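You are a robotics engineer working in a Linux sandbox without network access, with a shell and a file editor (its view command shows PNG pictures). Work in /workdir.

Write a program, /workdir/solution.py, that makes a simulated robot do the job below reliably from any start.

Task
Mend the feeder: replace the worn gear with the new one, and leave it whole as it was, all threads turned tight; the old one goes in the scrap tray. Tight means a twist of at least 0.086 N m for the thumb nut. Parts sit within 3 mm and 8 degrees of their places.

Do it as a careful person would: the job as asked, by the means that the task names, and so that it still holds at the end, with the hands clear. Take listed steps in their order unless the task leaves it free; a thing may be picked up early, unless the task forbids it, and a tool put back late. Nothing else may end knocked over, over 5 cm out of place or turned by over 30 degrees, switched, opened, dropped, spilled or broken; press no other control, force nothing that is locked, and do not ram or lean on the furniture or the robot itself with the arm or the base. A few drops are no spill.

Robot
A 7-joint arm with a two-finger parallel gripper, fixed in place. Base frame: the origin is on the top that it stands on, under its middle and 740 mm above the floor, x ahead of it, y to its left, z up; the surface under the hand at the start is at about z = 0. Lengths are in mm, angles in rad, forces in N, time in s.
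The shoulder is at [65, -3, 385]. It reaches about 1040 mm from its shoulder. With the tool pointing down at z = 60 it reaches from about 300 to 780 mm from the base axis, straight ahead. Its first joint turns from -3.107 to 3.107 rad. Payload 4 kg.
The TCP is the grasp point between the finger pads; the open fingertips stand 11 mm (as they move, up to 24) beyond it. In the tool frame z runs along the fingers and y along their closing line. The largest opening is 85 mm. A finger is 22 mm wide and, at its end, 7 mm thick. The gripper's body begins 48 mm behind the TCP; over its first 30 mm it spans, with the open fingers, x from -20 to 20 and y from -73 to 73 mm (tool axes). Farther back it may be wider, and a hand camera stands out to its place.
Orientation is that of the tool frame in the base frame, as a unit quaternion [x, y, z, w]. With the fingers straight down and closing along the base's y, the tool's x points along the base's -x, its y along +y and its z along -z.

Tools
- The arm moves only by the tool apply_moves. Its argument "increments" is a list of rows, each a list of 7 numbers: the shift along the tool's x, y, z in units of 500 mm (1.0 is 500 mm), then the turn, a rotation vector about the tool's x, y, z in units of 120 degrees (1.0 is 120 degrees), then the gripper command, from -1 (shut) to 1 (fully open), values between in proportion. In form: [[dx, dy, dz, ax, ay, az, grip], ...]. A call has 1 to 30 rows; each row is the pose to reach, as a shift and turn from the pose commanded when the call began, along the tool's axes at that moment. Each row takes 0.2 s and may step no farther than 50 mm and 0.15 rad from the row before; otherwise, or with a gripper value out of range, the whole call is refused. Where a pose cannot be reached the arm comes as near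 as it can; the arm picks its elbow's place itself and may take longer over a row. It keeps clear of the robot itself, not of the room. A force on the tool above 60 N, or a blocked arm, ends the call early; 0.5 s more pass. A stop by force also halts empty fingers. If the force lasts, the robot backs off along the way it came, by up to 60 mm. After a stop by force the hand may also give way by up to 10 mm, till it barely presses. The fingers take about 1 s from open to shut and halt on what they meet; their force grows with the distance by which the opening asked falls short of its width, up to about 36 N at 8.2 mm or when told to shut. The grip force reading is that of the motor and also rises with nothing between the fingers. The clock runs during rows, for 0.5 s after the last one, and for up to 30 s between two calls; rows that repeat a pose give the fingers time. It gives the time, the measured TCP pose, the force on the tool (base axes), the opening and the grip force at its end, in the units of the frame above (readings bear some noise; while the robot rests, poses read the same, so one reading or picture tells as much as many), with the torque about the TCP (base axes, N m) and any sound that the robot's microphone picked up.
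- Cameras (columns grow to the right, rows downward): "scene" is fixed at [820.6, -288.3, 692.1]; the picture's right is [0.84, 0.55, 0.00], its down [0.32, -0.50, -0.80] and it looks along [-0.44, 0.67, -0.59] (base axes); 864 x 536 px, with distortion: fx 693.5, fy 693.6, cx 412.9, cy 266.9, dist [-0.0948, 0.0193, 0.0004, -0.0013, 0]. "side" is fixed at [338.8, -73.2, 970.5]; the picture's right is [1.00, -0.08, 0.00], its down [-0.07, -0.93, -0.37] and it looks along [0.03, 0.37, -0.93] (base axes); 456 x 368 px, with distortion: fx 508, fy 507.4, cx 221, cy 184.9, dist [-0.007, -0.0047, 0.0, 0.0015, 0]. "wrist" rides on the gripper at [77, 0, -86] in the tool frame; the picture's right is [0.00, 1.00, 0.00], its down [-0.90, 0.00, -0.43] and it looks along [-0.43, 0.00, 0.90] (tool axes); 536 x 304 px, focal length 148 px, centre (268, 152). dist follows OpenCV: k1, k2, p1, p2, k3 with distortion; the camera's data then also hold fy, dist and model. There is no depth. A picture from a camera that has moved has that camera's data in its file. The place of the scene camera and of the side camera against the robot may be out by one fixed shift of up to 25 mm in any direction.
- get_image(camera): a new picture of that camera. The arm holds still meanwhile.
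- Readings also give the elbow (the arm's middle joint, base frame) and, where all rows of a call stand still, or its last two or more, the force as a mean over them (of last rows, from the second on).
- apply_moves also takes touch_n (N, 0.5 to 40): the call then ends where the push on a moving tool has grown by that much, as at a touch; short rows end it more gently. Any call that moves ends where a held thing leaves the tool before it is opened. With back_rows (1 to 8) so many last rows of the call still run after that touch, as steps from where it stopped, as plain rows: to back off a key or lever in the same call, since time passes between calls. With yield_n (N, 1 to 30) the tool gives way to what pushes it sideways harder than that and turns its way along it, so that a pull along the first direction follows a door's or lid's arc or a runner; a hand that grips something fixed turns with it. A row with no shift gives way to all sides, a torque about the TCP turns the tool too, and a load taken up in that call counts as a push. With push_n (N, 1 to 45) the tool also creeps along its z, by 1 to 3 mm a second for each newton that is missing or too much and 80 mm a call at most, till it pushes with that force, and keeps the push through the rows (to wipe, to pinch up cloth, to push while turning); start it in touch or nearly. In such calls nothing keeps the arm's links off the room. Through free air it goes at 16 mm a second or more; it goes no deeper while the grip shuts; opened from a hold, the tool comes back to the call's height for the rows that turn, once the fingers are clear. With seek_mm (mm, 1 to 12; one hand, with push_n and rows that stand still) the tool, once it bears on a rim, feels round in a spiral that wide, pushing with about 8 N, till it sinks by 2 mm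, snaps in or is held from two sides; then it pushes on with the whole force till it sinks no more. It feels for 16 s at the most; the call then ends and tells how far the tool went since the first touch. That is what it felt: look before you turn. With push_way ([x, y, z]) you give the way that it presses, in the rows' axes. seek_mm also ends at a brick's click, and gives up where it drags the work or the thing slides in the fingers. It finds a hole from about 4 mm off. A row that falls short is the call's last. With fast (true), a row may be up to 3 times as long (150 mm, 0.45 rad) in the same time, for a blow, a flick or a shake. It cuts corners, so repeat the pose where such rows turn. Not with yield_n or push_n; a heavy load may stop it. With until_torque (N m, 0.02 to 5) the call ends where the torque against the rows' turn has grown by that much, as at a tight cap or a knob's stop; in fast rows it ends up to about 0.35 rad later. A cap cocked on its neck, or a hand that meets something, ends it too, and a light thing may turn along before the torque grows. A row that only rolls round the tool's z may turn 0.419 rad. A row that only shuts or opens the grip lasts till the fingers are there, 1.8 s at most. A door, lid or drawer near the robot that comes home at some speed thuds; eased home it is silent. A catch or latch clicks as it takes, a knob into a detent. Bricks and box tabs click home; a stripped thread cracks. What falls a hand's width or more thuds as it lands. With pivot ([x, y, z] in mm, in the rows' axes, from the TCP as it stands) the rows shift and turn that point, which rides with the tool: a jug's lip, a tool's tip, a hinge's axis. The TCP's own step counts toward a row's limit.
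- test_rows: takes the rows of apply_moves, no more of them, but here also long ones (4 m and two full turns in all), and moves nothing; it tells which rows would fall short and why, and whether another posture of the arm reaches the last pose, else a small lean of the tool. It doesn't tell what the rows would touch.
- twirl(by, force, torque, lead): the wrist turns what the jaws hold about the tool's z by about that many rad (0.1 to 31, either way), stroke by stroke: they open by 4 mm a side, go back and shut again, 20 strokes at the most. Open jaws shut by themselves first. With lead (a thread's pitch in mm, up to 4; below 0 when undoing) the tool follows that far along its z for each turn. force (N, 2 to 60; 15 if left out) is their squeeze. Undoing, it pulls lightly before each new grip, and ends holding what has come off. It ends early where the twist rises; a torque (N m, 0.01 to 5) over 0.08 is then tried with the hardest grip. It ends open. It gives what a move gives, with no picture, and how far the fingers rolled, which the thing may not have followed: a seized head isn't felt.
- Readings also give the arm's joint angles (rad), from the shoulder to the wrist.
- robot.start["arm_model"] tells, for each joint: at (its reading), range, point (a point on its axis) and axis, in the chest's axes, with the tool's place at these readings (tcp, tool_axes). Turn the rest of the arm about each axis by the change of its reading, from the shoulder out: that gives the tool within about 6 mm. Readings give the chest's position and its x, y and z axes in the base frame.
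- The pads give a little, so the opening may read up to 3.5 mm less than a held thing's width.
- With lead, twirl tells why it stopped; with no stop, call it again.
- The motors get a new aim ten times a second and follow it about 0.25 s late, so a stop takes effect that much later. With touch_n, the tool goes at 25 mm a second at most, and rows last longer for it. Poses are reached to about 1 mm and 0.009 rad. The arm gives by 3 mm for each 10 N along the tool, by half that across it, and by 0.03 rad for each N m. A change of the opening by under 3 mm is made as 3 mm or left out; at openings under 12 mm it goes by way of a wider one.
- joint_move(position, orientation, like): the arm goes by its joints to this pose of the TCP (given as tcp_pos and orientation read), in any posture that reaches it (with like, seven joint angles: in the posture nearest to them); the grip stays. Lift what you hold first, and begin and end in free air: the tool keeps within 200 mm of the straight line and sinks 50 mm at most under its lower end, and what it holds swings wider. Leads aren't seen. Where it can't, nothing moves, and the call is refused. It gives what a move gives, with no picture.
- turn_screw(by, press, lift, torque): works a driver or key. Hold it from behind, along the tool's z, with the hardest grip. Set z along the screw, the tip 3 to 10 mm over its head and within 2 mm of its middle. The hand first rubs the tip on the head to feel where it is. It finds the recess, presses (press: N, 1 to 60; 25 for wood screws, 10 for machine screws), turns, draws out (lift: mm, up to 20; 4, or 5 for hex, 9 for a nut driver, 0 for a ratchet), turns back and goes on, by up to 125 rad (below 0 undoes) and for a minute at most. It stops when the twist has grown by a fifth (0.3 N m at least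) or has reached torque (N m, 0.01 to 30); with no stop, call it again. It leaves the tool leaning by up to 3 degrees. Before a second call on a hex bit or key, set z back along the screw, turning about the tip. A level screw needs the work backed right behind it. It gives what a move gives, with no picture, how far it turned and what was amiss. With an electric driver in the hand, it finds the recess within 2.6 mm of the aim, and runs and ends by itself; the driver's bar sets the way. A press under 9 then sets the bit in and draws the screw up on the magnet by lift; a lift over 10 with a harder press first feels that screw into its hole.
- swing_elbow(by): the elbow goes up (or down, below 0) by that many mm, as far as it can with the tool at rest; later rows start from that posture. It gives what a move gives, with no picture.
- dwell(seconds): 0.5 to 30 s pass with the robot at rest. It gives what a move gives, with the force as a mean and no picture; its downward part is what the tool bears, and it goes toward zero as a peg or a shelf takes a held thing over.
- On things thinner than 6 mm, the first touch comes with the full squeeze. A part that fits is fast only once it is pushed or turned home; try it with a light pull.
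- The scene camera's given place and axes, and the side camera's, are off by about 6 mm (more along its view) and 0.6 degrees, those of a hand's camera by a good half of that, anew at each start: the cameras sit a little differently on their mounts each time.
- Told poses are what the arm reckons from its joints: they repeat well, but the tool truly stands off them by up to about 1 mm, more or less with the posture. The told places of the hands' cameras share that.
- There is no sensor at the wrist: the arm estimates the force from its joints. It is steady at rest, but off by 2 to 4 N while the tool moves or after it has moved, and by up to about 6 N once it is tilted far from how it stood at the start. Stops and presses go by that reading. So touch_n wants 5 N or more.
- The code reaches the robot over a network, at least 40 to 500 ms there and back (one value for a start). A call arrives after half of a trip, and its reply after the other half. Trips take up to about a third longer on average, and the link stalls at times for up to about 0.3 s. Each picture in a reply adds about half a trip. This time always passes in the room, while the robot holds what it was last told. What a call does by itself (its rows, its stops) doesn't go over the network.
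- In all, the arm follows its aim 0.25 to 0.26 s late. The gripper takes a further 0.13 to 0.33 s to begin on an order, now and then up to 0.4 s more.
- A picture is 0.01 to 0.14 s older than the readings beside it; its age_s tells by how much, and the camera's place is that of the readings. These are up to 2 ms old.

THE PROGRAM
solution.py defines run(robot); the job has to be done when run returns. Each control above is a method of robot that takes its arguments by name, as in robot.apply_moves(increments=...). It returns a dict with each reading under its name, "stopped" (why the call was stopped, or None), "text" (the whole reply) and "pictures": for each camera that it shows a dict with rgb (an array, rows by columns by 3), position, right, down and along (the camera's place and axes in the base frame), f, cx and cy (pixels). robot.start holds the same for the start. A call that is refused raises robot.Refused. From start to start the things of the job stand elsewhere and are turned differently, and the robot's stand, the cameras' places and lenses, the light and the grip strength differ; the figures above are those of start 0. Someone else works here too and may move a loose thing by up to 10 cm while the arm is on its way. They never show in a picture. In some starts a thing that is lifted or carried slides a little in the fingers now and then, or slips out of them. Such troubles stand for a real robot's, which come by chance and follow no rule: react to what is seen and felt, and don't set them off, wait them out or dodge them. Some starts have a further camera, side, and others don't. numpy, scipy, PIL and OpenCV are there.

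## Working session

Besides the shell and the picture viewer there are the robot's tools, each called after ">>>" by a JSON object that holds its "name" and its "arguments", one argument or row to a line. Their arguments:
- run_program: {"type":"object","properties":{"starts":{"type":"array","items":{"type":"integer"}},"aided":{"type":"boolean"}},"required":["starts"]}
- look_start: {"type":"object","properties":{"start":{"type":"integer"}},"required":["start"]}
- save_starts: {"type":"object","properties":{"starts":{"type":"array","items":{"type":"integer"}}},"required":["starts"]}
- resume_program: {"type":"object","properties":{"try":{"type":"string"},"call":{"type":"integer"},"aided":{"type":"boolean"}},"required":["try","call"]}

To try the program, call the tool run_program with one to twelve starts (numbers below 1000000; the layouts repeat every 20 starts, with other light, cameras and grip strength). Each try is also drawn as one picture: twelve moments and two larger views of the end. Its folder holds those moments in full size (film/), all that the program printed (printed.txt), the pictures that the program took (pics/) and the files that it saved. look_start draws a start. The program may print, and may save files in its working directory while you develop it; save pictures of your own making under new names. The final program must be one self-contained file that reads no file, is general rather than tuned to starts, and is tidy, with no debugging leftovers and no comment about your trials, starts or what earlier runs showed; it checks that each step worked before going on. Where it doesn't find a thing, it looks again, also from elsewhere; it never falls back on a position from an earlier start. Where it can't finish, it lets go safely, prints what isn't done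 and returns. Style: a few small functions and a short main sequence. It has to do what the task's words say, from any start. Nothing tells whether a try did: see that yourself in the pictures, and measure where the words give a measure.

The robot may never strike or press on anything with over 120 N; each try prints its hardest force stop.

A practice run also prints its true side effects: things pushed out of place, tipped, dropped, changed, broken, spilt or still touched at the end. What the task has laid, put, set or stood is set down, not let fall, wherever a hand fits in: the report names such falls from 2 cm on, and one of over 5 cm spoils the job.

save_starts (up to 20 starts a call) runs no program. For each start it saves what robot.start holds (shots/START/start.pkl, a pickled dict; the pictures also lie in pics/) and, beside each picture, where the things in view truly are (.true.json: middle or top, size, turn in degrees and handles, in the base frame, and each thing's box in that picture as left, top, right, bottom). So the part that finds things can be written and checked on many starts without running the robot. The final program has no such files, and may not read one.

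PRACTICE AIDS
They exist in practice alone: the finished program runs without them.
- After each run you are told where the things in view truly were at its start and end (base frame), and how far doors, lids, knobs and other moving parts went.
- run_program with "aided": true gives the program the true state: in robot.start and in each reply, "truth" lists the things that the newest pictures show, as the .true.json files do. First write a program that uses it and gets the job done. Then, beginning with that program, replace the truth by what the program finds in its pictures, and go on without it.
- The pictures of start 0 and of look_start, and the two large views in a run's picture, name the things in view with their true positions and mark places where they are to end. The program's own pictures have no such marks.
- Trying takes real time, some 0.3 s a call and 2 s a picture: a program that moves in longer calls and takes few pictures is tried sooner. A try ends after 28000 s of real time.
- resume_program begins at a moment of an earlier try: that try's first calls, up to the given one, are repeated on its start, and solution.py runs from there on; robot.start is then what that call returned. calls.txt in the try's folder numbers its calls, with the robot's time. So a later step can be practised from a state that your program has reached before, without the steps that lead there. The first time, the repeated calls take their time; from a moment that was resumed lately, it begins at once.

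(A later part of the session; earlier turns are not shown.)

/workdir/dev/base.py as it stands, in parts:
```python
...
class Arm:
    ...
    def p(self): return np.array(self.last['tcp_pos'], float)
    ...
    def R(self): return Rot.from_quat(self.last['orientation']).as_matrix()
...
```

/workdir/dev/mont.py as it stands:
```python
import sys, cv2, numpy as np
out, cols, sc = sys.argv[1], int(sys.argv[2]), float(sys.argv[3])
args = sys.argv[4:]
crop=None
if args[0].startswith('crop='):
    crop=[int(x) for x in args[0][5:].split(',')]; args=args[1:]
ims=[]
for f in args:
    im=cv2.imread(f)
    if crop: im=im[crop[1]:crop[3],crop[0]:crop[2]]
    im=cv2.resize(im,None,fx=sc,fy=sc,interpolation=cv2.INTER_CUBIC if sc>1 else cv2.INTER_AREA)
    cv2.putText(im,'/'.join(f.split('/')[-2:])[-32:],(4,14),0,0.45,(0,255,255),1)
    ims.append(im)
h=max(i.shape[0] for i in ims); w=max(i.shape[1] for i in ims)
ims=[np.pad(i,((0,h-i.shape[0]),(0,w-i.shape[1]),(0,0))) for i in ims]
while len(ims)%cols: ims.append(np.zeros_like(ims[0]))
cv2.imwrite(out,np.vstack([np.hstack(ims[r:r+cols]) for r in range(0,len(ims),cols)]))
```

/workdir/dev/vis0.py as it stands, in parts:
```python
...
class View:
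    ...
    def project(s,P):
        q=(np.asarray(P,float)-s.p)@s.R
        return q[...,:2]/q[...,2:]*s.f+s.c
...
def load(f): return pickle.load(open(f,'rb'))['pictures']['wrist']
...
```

View /tmp/m.png

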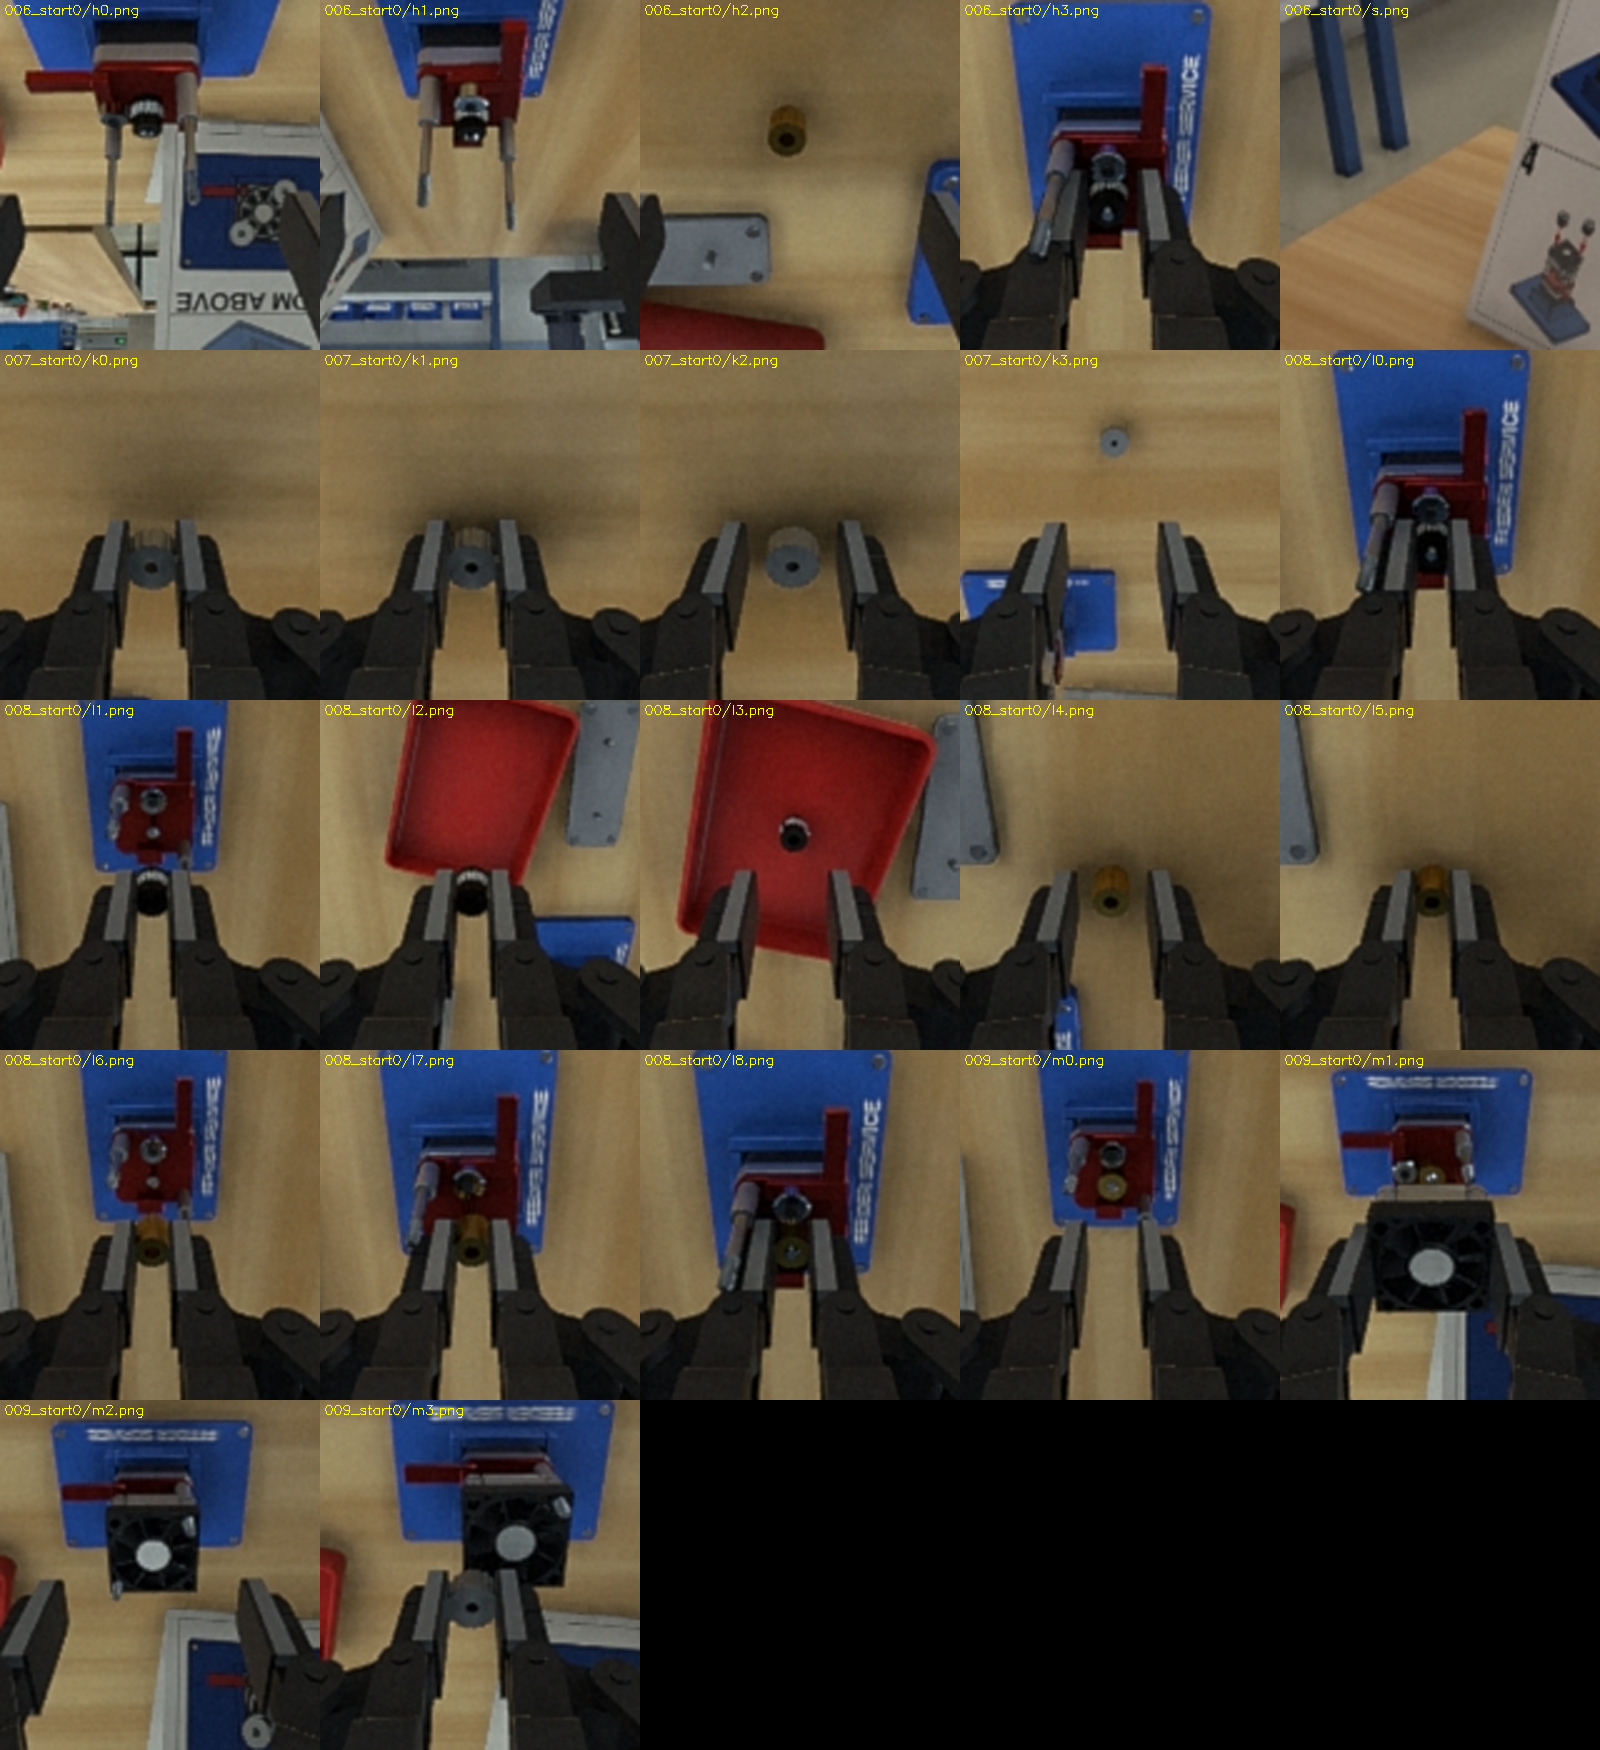

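```bash
cd /workdir; cat > dev/st1.py <<'E'
import sys; sys.path.insert(0,'dev')
from vis0 import *
def tints(rgb):
    logs=np.log(rgb.astype(np.float32)+8)
    f=np.dstack([logs[...,0]-logs[...,1],logs[...,1]-logs[...,2],logs[...,1]])
    wood=(f[...,0]>.08)&(f[...,0]<.55)&(f[...,1]>.25)&(rgb[...,1]>50)
    m=np.median(f[wood],axis=0)
    return f-m,m,wood
for s in [0,1,3,4,5,6,7,8,9]:
  for n in ['mid0']:
    d=pickle.load(open(f'runs/011_start{s}/{n}.pkl','rb')); pic=d['pictures']['wrist']
    f,m,w=tints(cv2.GaussianBlur(pic['rgb'],(0,0),0.5))
    v=View(pic)
    T={x['name']:x for x in d['truth'] if 'centre' in x}
    fan=T['cooling fan']; y=np.radians(fan['yaw']); R=np.array([[np.cos(y),-np.sin(y),0],[np.sin(y),np.cos(y),0],[0,0,1]]); c=np.array(fan['centre'])*[1,1,0]
    def at(P,r=0,fn=None):
        u=np.round(v.project(P)).astype(int); p=f[u[1]-r:u[1]+r+1,u[0]-r:u[0]+r+1].reshape(-1,3)
        return p[np.argmax(fn(p))] if fn else np.median(p,0)
    w[160:]=0
    print(s,'med',m,'wood',np.percentile(f[w],[1,99],axis=0).T.ravel(),'blue',at(c+R@[45,15,4],1),'gear',at(T['new gear']['centre'],3,lambda p:p[:,1]),'tray',at(np.array(T['scrap tray']['centre'])*[1,1,0],1),'grey',at(c+R@[170,0,4],1),'hub',at(c+[0,0,91],3,lambda p:p[:,2]))
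E
python3 dev/st1.py; python3 dev/mont.py /tmp/m.png 2 0.9 shots/{2,14}/pics/*scene.png  shots/{2,14}/pics/*side.png
```

```text
0 med [0.14 0.35 4.89] wood [-0.05  0.07 -0.07  0.12 -0.66  0.25] blue [-0.81 -1.01 -0.67] gear [ 0.1   0.85 -1.13] tray [ 1.15 -0.25 -1.13] grey [-0.2  -0.38 -0.15] hub [-0.19 -0.32  0.22]
1 med [0.2  0.34 4.96] wood [-0.04  0.08 -0.09  0.13 -0.51  0.22] blue [-0.73 -0.99 -0.63] gear [ 0.13  0.86 -0.99] tray [ 1.2  -0.21 -1.25] grey [-0.22 -0.39 -0.1 ] hub [-0.18 -0.32  0.18]
3 med [0.21 0.39 4.8 ] wood [-0.05  0.09 -0.12  0.13 -0.54  0.24] blue [-0.79 -1.02 -0.61] gear [ 0.11  0.69 -0.95] tray [ 1.22 -0.21 -1.25] grey [-0.2  -0.38 -0.16] hub [-0.19 -0.33  0.18]
4 med [0.16 0.35 4.93] wood [-0.05  0.08 -0.1   0.12 -0.62  0.25] blue [-0.77 -1.01 -0.6 ] gear [ 0.14  1.01 -1.  ] tray [ 1.16 -0.26 -1.15] grey [-0.22 -0.39 -0.11] hub [-0.19 -0.34  0.22]
5 med [0.22 0.42 4.9 ] wood [-0.05  0.09 -0.13  0.13 -0.66  0.3 ] blue [-0.74 -1.   -0.66] gear [ 0.25  0.99 -0.79] tray [ 1.19 -0.24 -1.29] grey [-0.2  -0.39 -0.12] hub [-0.18 -0.34  0.16]
6 med [0.24 0.39 4.92] wood [-0.04  0.08 -0.07  0.12 -0.58  0.23] blue [-0.78 -1.02 -0.64] gear [ 0.06  0.39 -0.73] tray [ 1.22 -0.23 -1.23] grey [-0.2  -0.39 -0.13] hub [-0.21 -0.35  0.27]
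7 med [0.25 0.43 5.05] wood [-0.05  0.08 -0.12  0.13 -0.71  0.22] blue [-0.73 -1.01 -0.63] gear [ 0.23  0.88 -0.97] tray [ 1.15 -0.24 -1.14] grey [-0.2  -0.4  -0.12] hub [-0.21 -0.36  0.21]
8 med [0.22 0.39 4.91] wood [-0.05  0.08 -0.11  0.12 -0.42  0.24] blue [-0.71 -0.99 -0.6 ] gear [ 0.15  0.97 -1.06] tray [ 1.16 -0.27 -1.17] grey [-0.22 -0.39 -0.11] hub [-0.18 -0.33  0.18]
9 med [0.18 0.41 5.04] wood [-0.05  0.08 -0.13  0.14 -0.41  0.24] blue [-0.82 -1.02 -0.64] gear [ 0.08  0.5  -0.81] tray [ 1.18 -0.23 -1.15] grey [-0.21 -0.39 -0.12] hub [-0.18 -0.34  0.17]
```

View /tmp/m.png

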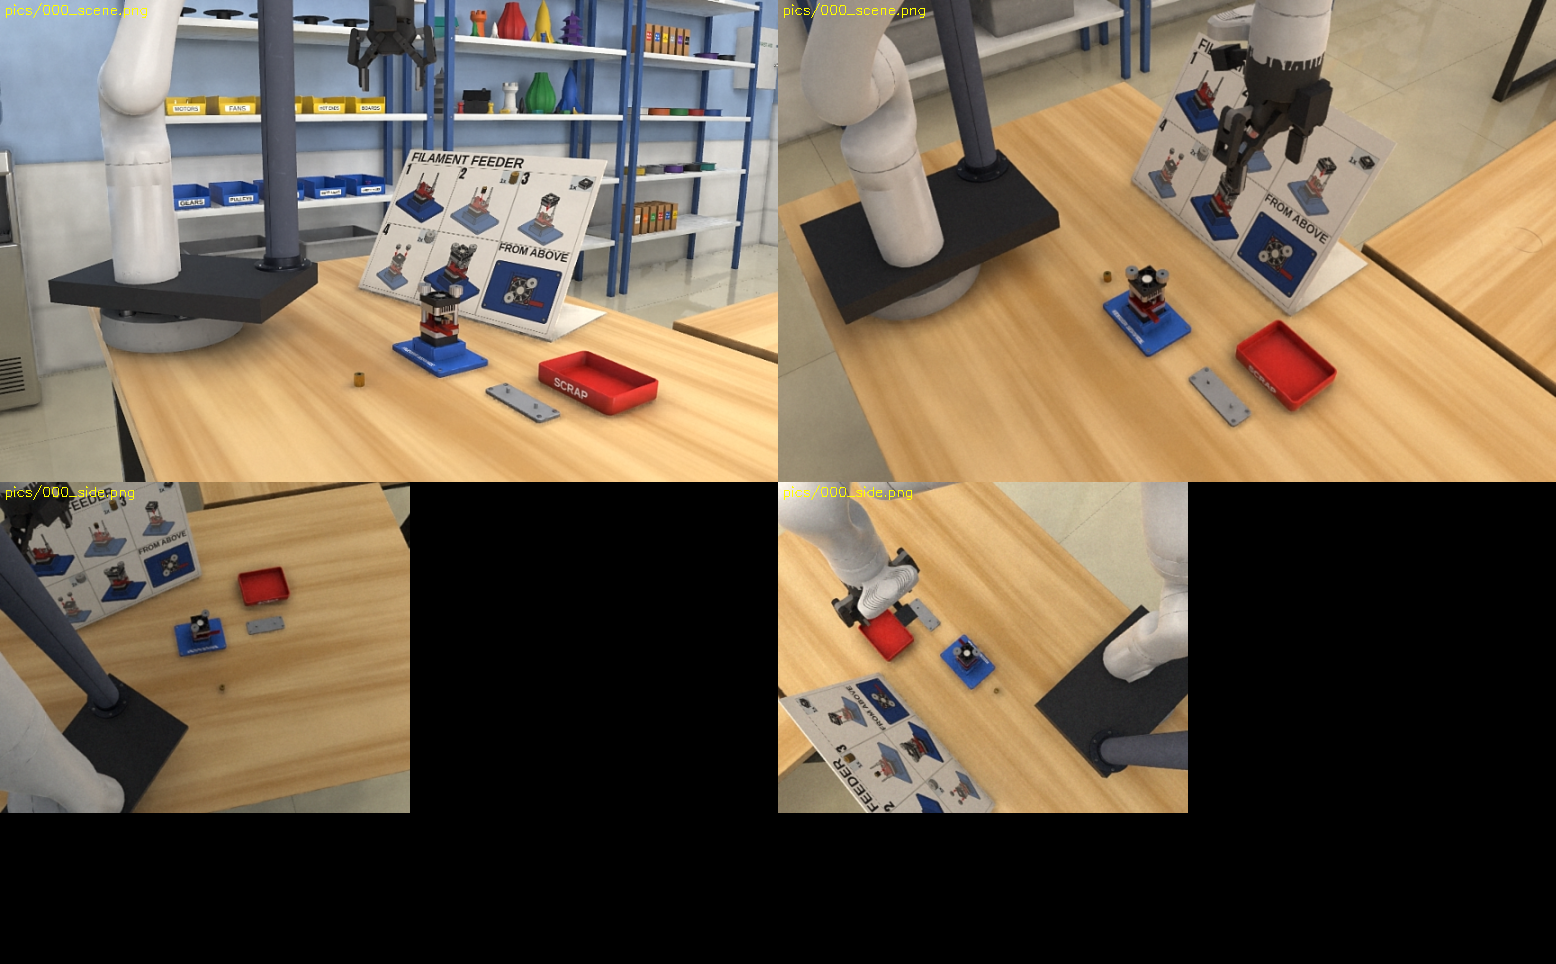

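```bash
cd /workdir; python3 - <<'E'
import pickle,numpy as np,cv2
st=pickle.load(open('shots/14/start.pkl','rb'))
def ray(c,uv):
    p=st['pictures'][c]; K=np.array([[p['f'],0,p['cx']],[0,p['fy'],p['cy']],[0,0,1]])
    x=cv2.undistortPoints(np.array([[uv]],float),K,p['dist'])[0,0]
    d=p['right']*x[0]+p['down']*x[1]+p['along']; return p['position'],d/np.linalg.norm(d)
def tri(a,b):
    A=0;B=0
    for o,d in (ray('scene',a),ray('side',b)):
        M=np.eye(3)-np.outer(d,d);A=A+M;B=B+M@o
    return np.linalg.solve(A,B).round()
print('corner',tri((311,230),(287,249)),'post',tri((228,186),(360,296)))
E
grep -i -E "twirl|off|elbow" runs/004_start0/printed.txt | cut -c1-330 | head -12; cat runs/011_start3/printed.txt | cut -c1-300 | head -3; cat runs/011_start2/printed.txt | cut -c1-400 | tail -4; head -5 runs/011_start3/calls.txt | cut -c1-300; ls runs/011_start3/pics | head -5
```

```text
corner [ 98. 207.  88.] post [-65. 161.  86.]
twirl t 321.6 p [444.9, 284.5, 125.0] phi -113.3 tilt [-0.6 -0.5] F [0.9, 1.3, -1.9] T [-0.05, 0.15, 0.02] w 17.1 35.1 j7 2.862 STOP it has come off its thread and is still held {'fingers rolled': -12.566, 'strokes': 5}
[0.087, 1.04, -0.97, 1.7, 1.007, 1.002, 2.862] [420.1, 23.0, 601.9]  0.0, 1.0]]|fingers rolled: -12.566|strokes: 5|stopped: it has come off its thread and is still held
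move t 0.8 p [-98.9, 449.5, 306.4] phi -179.9 tilt [-0.   0.1] F [0.2, 0.1, -0.3] T [0.01, -0.02, 0.0] w 85.1 0.0 j7 1.047 STOP stopped in row 1: the arm was blocked (arm near the robot's body); the commanded pose is now the measured one {'stops so far': 1}
joint t 10.6 p [148.3, 572.7, 399.8] phi -38.9 tilt [ 0.1 -0.1] F [2.9, -0.9, 0.0] T [0.21, 0.19, -0.07] w 85.1 0.2 j7 -2.016  {'stops so far': 1}
move t 12.8 p [132.1, 586.4, 259.8] phi -39.4 tilt [-0.1  0. ] F [2.3, 0.1, 0.2] T [-0.08, 0.16, 0.01] w 85.1 0.0 j7 -2.032  {'stops so far': 1}
           ~~~~~~~~~~~~^^
Refused: it found no way there; nothing moved
1 0.8 s apply_moves
2 10.6 s joint_move
3 10.9 s get_image
4 12.8 s apply_moves
5 13.1 s get_image
000_scene.json
000_scene.png
000_side.json
000_side.png
000_wrist.json
```

```bash
cd /workdir; cat > dev/main.py <<'E'
"""Mend the filament feeder: nuts and fan off, worn gear to the scrap tray, new gear on, fan and nuts back.

Lengths are in mm and angles in rad, in the base frame. The hand's yaw is the way from the TCP to its camera.
"""
from dataclasses import dataclass
from typing import Callable

import cv2
import numpy as np
from scipy import ndimage
from scipy.optimize import least_squares
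from scipy.spatial.transform import Rotation as Rot

# The feeder, about its motor shaft.
PLATE = np.array([60.0, 42.0])
PLATE_TOP, GEAR_SEAT, FAN_SEAT, NUT_SEAT = 4.0, 51.0, 70.0, 91.0
STUDS = (np.array([15.5, 15.5]), np.array([-15.5, -15.5]))
TRAY_FLOOR = 4.0

# The hand.
CAMERA_OUT = 77.0
WRIST_RANGE = 2.4
CARRY_Z, SURVEY_Z, CLEAR_Z = 150.0, 300.0, 400.0
TOUCH = 6.0
TWIST, PITCH = 0.13, 0.7


class Failed(Exception):
    """The job cannot go on."""


class Retry(Exception):
    """A step has to begin again."""


def note(*a):
    pass


# ---------------------------------------------------------------- colours, as log ratios against the bench's wood

def tints(image):
    red, green, blue = np.moveaxis(np.log(np.maximum(image, 0.02)), -1, 0)
    return red - green, green - blue, green


def wood(warm, yellow, light):
    return (abs(warm - 0.02) < 0.13) & (abs(yellow - 0.03) < 0.22) & (light > -1.1)


def blue(warm, yellow, light):
    return (warm < -0.4) & (yellow < -0.6)


def red(warm, yellow, light):
    return warm > 0.6


def brass(warm, yellow, light):
    return (yellow > 0.28) & (warm < 0.5) & (light < -0.35)


def grey(warm, yellow, light):
    return (abs(warm + 0.24) < 0.14) & (abs(yellow + 0.42) < 0.2) & (light > -1.2)


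def black(warm, yellow, light):
    return (light < -1.1) & (abs(warm + 0.1) < 0.35) & (abs(yellow + 0.25) < 0.4)


@dataclass
class Part:
    name: str
    width: float
    height: float
    hold: float         # height of the TCP over the part's foot when gripped
    colour: Callable
    mark: tuple         # round mark on its top: radius, radius of the face round it, +1 light or -1 dark
    place: np.ndarray = None
    yaw: float = 0.0


def new_parts():
    return (Part("new gear", 11.7, 15, 31.3, brass, (2.5, 5.2, -1)),
            Part("worn gear", 11.5, 15, 31.8, black, (2.5, 5.2, 1)),
            Part("fan", 40, 21, 31.4, black, (7.3, 11.0, 1)),
            [Part("thumb nut", 17, 14, 29.5, grey, (2.2, 6.5, -1)) for _ in STUDS])


# ---------------------------------------------------------------- geometry

def heading(angle):
    return np.array([np.cos(angle), np.sin(angle)])


def azimuth(point):
    return np.arctan2(point[1], point[0])


def nearest(angle, to, period=2 * np.pi):
    return angle + period * np.round((to - angle) / period)


def turned(points, angle):
    return np.asarray(points) @ np.array([heading(angle), heading(angle + np.pi / 2)])


def at(xy, z):
    return np.array([xy[0], xy[1], z], float)


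def pointing_down(yaw):
    return Rot.from_euler("xz", [np.pi, yaw])


def grid(centre, half, step):
    ticks = np.arange(-round(half / step), round(half / step) + 1) * step
    return np.dstack(np.meshgrid(centre[0] + ticks, centre[1] + ticks))


def grown(mask, cells):
    return ndimage.distance_transform_edt(~mask) <= cells if mask.any() else mask


def blobs(mask):
    labels, count = ndimage.label(mask, np.ones((3, 3)))
    return [labels == k for k in range(1, count + 1)]


# ---------------------------------------------------------------- pictures

class View:
    """A picture with its camera; its colours are divided by that of the wood."""

    def __init__(self, picture, mount=np.zeros(6)):
        self.picture = picture
        self.centre = np.array([picture["cx"], picture["cy"]]) - 0.5
        self.focal = np.array([picture["f"], picture.get("fy", picture["f"])])
        self.remount(mount)
        image = picture["rgb"].astype(np.float32) + 8
        warm, yellow, light = tints(image)
        bench = (warm > 0.08) & (warm < 0.55) & (yellow > 0.22) & (light > 4.0)
        self.image = image / np.median(image[bench] if bench.any() else image.reshape(-1, 3), axis=0)

    def remount(self, mount):
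        told = Rot.from_matrix(np.column_stack([self.picture[k] for k in ("right", "down", "along")]))
        self.position = self.picture["position"] + told.apply(mount[:3])
        self.axes = (told * Rot.from_rotvec(mount[3:])).as_matrix()

    def pixels(self, points):
        local = (points - self.position) @ self.axes
        flat = np.clip(local[..., :2] / np.maximum(local[..., 2:], 1e-3), -3, 3)
        k1, k2 = self.picture.get("dist", (0, 0))[:2]
        r2 = np.minimum((flat ** 2).sum(-1, keepdims=True), 1)
        return flat * (1 + k1 * r2 + k2 * r2 ** 2) * self.focal + self.centre

    def hits(self, pixels, z):
        rays = np.insert((pixels - self.centre) / self.focal, 2, 1, axis=-1) @ self.axes.T
        return self.position[:2] + rays[..., :2] * (z - self.position[2]) / rays[..., 2:]

    def plan(self, xy, z, without_hand=False):
        """The colours seen at the points xy of the level z; NaN where they are out of sight."""
        pixels = self.pixels(np.insert(xy, 2, z, axis=-1)).astype(np.float32)
        colours = cv2.remap(self.image, pixels, None, cv2.INTER_CUBIC, borderValue=[np.nan] * 3)
        if without_hand:
            across, below = np.moveaxis((pixels - self.centre) / self.focal, -1, 0)
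            colours[below > 0.7 * np.maximum(abs(across) - 0.47, 0) - 0.03] = np.nan
        return colours


def find_mark(view, part, guess, z, reach):
    """The middle of the round mark on a part's top at the level z, and the mark's contrast."""
    inner, outer, sign = part.mark
    step = 0.2
    radii = np.linalg.norm(grid((0, 0), outer + 1, step), axis=2)
    disc = np.clip(inner - radii + 0.5, 0, 1)
    ring = np.clip(np.minimum(radii - inner, outer - radii) + 0.5, 0, 1)
    xy = grid(guess, reach + outer + 1, step)
    shade = np.nan_to_num(view.plan(xy, z)[..., 1])
    shade = np.log(np.maximum(shade, 0.05)) if sign < 0 else shade
    score = sign * cv2.filter2D(shade, -1, disc / disc.sum() - ring / ring.sum())
    score[np.linalg.norm(xy - guess[:2], axis=2) > reach] = -9
    peak = np.unravel_index(score.argmax(), score.shape)
    weights = np.maximum(score - score[peak] + 0.06 * abs(score[peak]), 0) * (np.linalg.norm(xy - xy[peak], axis=2) < 2)
    return np.tensordot(weights, xy) / max(weights.sum(), 1e-9), score[peak]


def find_plates(view, centre, half):
    """Blue patches about as large as the feeder's plate: (share of wood round it, middle, size, yaw), best first."""
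    xy = grid(centre, half, 3.0)
    colours = view.plan(xy, PLATE_TOP)
    is_wood, found = wood(*tints(colours)), []
    for patch in blobs(ndimage.binary_closing(blue(*tints(colours)), iterations=2)):
        if 2500 < 9 * patch.sum() < 20000:
            middle, size, angle = cv2.minAreaRect(xy[patch].astype(np.float32))
            share = is_wood[grown(patch, 9) & ~grown(patch, 3)].mean()
            if share > 0.3 and 250 < np.linalg.norm(middle) < 850 and max(size) < 220:
                yaw = np.radians(angle + 90 * (size[0] < size[1]))
                found.append((share, np.array(middle), np.sort(size)[::-1], yaw))
    return sorted(found, key=lambda plate: -plate[0])


def plate_edges(view, centre, yaw):
    """Pixels on the plate's outline where it borders on wood, with the outward normal of each in the plate's axes."""
    across = np.arange(-7, 7.01, 0.25)
    pixels, normals = [], []
    for normal in np.array([(1, 0), (-1, 0), (0, 1), (0, -1)]):
        along = normal[::-1] * (PLATE - 12)
        stations = normal * PLATE + np.outer(np.linspace(-1, 1, 12), along)
        xy = centre + turned(stations[:, None] + across[:, None] * normal, yaw)
        for line, colours in zip(xy, view.plan(xy, PLATE_TOP)):
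            if wood(*tints(colours[-8:])).all() and blue(*tints(colours[:8])).all():
                blueness = colours[:, 2] - colours[:, 0]
                inside, outside = blueness[:8].mean(), blueness[-8:].mean()
                share = np.clip(((blueness - outside) / (inside - outside) - 0.2) / 0.6, 0, 1).mean()
                pixels.append(view.pixels(at(line[0] + share * (line[-1] - line[0]), PLATE_TOP)))
                normals.append(normal)
    return np.reshape(pixels, (-1, 2)), np.reshape(normals, (-1, 2))


def fit_feeder(views, fan, centre, yaw):
    """Fits the camera's mount and the feeder's pose to the fan's hub and the plate's outline in all views."""
    prior = np.array([3, 3, 3, 0.006, 0.006, 0.006, 50, 50, 1, 0.6, 0.6])
    first = np.r_[np.zeros(6), centre, yaw, PLATE]

    def misfits(guess):
        parts = [(guess - first) / prior]
        for view, hub, (pixels, normals) in zip(views, hubs, edges):
            view.remount(guess[:6])
            outline = turned(view.hits(pixels, PLATE_TOP) - guess[6:8], -guess[8])
            parts += [(view.hits(hub, NUT_SEAT) - guess[6:8]) / 0.15,
                      ((outline * normals).sum(1) - abs(normals) @ guess[9:]) / 0.8]
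        return np.concatenate(parts)

    best = first
    for reach in (12, 3, 3):
        hubs = [v.pixels(at(find_mark(v, fan, best[6:8], NUT_SEAT, reach)[0], NUT_SEAT)) for v in views]
        edges = [plate_edges(v, best[6:8], best[8]) for v in views]
        best = least_squares(misfits, best, loss="soft_l1", x_scale=prior).x
    scatter = np.sqrt(np.mean(misfits(best) ** 2))
    note('fit', best, scatter, [len(e[0]) for e in edges], np.array([v.hits(h, NUT_SEAT) - best[6:8] for v, h in zip(views, hubs)]).ravel())
    return best[:6], best[6:8], best[8], scatter
E
cat > dev/t1.py <<'E'
import sys,pickle,json,glob; sys.path.insert(0,'dev')
import main; from main import *
np.set_printoptions(precision=2,suppress=True,linewidth=220)
main.note=print
fan=new_parts()[2]
for s in range(20):
    st=pickle.load(open(f'shots/{s}/start.pkl','rb'))
    T={x['name']:x for x in json.load(open(glob.glob(f'shots/{s}/pics/*scene.true.json')[0]))['things']}
    c=np.array(T['cooling fan']['centre'][:2])
    print(s,[(k[:2],[(round(p[0],2),round(np.linalg.norm(p[1]-c))) for p in find_plates(View(pic),(0,0),900)]) for k,pic in st['pictures'].items()])
for s in [0,1,3,4,5,6,7,8,9]:
    L=lambda n: pickle.load(open(f'runs/011_start{s}/{n}.pkl','rb'))
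    T={x['name']:x for x in L('top0')['truth']}; c=np.array(T['cooling fan']['centre'][:2])
    p=find_plates(View(L('mid0')['pictures']['wrist']),c,300)
    print(s,c,T['cooling fan']['yaw'],[(round(q[0],2),q[1]-c,q[2],round(np.degrees(q[3]),1)) for q in p])
    views=[View(L(n)['pictures']['wrist']) for n in ['c0','c1','c2','c3','c4']]
    m,cc,y,sc=fit_feeder(views,fan,p[0][1],p[0][3]); print('   ',cc-c,np.degrees(y).round(2))
    np.save(f'/tmp/fit{s}.npy',np.r_[m,cc,y])
E
python3 dev/t1.py 2>&1 | sed 's/np.float64//g'
```

```text
0 [('sc', [((0.78), 18)]), ('wr', [((0.75), 2)]), ('si', [((0.77), 15)])]
1 [('sc', [((0.76), 14)]), ('wr', [((0.72), 6)]), ('si', [((0.8), 17)])]
2 [('sc', [((0.85), 29)]), ('wr', [((0.75), 5)]), ('si', [((0.78), 10)])]
3 [('sc', [((0.8), 23)]), ('wr', [((0.56), 15)]), ('si', [((0.86), 26)])]
4 [('sc', [((0.8), 17)]), ('wr', [((0.7), 8)]), ('si', [((0.59), 16)])]
5 [('sc', [((0.63), 31)]), ('wr', [((0.59), 4)]), ('si', [((0.67), 14)])]
6 [('sc', [((0.79), 6)]), ('wr', [((0.8), 4)]), ('si', [((0.76), 22)])]
7 [('sc', [((0.81), 20)]), ('wr', [((0.74), 3)]), ('si', [((0.72), 9)])]
8 [('sc', [((0.77), 9)]), ('wr', [((0.65), 5)]), ('si', [((0.85), 14)])]
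9 [('sc', [((0.83), 15)]), ('wr', [((0.35), 29)]), ('si', [((0.78), 16)])]
10 [('sc', [((0.78), 39)]), ('wr', [((0.74), 0)]), ('si', [((0.77), 19)])]
11 [('sc', [((0.72), 32)]), ('wr', [((0.61), 5)]), ('si', [((0.82), 26)])]
12 [('sc', [((0.79), 12)]), ('wr', [((0.8), 4)]), ('si', [((0.79), 11)])]
13 [('sc', [((0.68), 27)]), ('wr', [((0.76), 2)]), ('si', [((0.88), 9)])]
14 [('sc', [((0.8), 29)]), ('wr', [((0.77), 5)]), ('si', [((0.73), 16)])]
15 [('sc', [((0.85), 21)]), ('wr', [((0.76), 4)]), ('si', [((0.78), 18)])]
16 [('sc', [((0.63), 15)]), ('wr', [((0.66), 6)]), ('si', [((0.73), 19)])]
17 [('sc', [((0.77), 14)]), ('wr', [((0.72), 2)]), ('si', [((0.78), 11)])]
18 [('sc', [((0.58), 14)]), ('wr', [((0.63), 4)]), ('si', [((0.76), 20)])]
19 [('sc', [((0.81), 26)]), ('wr', [((0.71), 3)]), ('si', [((0.86), 11)])]
0 [460. 300.] 0.0 [((0.75), array([3. , 1.5]), array([114.,  81.]), (180.0))]
fit [  2.42   0.86   2.76   0.01   0.     0.   460.57 300.73   3.15  60.13  42.03] 0.5382309826249387 [29, 24, 36, 35, 27] [ 0.    0.08  0.03 -0.12 -0.1  -0.2   0.04  0.08 -0.53 -0.1 ]
    [0.57 0.73] 180.38
1 [410. 300.] 0.0 [((0.71), array([ 3. , -4.5]), array([114.,  81.]), (180.0))]
fit [  3.05   3.97   8.24   0.01  -0.    -0.   410.21 299.74   3.15  60.32  42.11] 0.4573984972518544 [27, 24, 37, 35, 28] [-0.01  0.02 -0.02  0.   -0.01 -0.11 -0.23  0.07 -0.07  0.04]
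    [ 0.21 -0.26] 180.44
3 [148. 573.] 45.0 [((0.74), array([2.25, 0.75]), array([114.55,  78.49]), (45.0))]
fit [  1.57   3.38  -0.28   0.01   0.     0.   148.43 572.88   0.79  60.01  41.92] 0.39576766766928506 [29, 25, 36, 35, 28] [-0.04 -0.03  0.    0.09  0.08 -0.25 -0.14 -0.1  -0.18  0.02]
    [ 0.43 -0.12] 45.07
4 [510. 300.] 0.0 [((0.76), array([ 0., -6.]), array([114.,  78.]), (180.0))]
fit [  0.58   5.49   1.88   0.    -0.    -0.   509.69 299.28   3.14  60.18  42.11] 0.3259209724790387 [28, 24, 36, 35, 28] [ 0.14  0.08  0.13 -0.08 -0.24 -0.06  0.05  0.09  0.01  0.06]
    [-0.31 -0.72] 179.98
5 [460. 250.] 0.0 [((0.67), array([ 3. , -1.5]), array([120.,  81.]), (180.0))]
fit [  1.09  -0.95  11.59   0.     0.     0.   459.77 250.03   3.14  60.57  42.28] 0.4961595211992229 [27, 20, 29, 35, 27] [ 0.    0.03  0.16 -0.04 -0.08 -0.07  0.06 -0.11 -0.16  0.04]
    [-0.23  0.03] 179.68
6 [ 537. -113.] -45.0 [((0.77), array([3.75, 2.25]), array([116.67,  80.61]), (135.0))]
fit [   0.83   -1.13    0.86    0.01    0.      0.    537.25 -112.84    2.35   60.36   42.22] 0.3789855405836145 [29, 19, 29, 35, 26] [ 0.38  0.03 -0.01 -0.08 -0.22 -0.12  0.04  0.03 -0.14  0.18]
    [0.25 0.16] 134.77
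7 [510. 250.] 0.0 [((0.77), array([ 0., -6.]), array([114.,  78.]), (180.0))]
fit [  0.24   4.34  -0.25   0.01  -0.    -0.   510.22 248.98   3.14  60.08  41.81] 0.511290556488113 [28, 26, 37, 35, 29] [ 0.    0.22 -0.01  0.16  0.25 -0.3  -0.13  0.06 -0.15  0.11]
    [ 0.22 -1.02] 179.94
8 [ 573. -148.] -45.0 [((0.75), array([-2.25, -2.25]), array([114.55,  78.49]), (135.0))]
fit [   0.18    2.85    2.84    0.01    0.     -0.    572.33 -147.59    2.35   59.93   42.03] 0.5503161821985191 [29, 24, 36, 35, 28] [ 0.03 -0.16 -0.3   0.03 -0.03  0.11  0.22  0.14  0.08 -0.15]
    [-0.67  0.41] 134.85
9 [ 537. -184.] -45.0 [((0.67), array([-0.75, -2.25]), array([112.43,  76.37]), (135.0))]
fit [  -0.28    2.02    5.62    0.01    0.      0.    537.67 -183.92    2.36   60.4    42.01] 0.5631649017209083 [25, 21, 33, 33, 26] [ 0.13  0.5  -0.05 -0.08  0.04 -0.17 -0.17  0.02 -0.15  0.54]
    [0.67 0.08] 135.07
```

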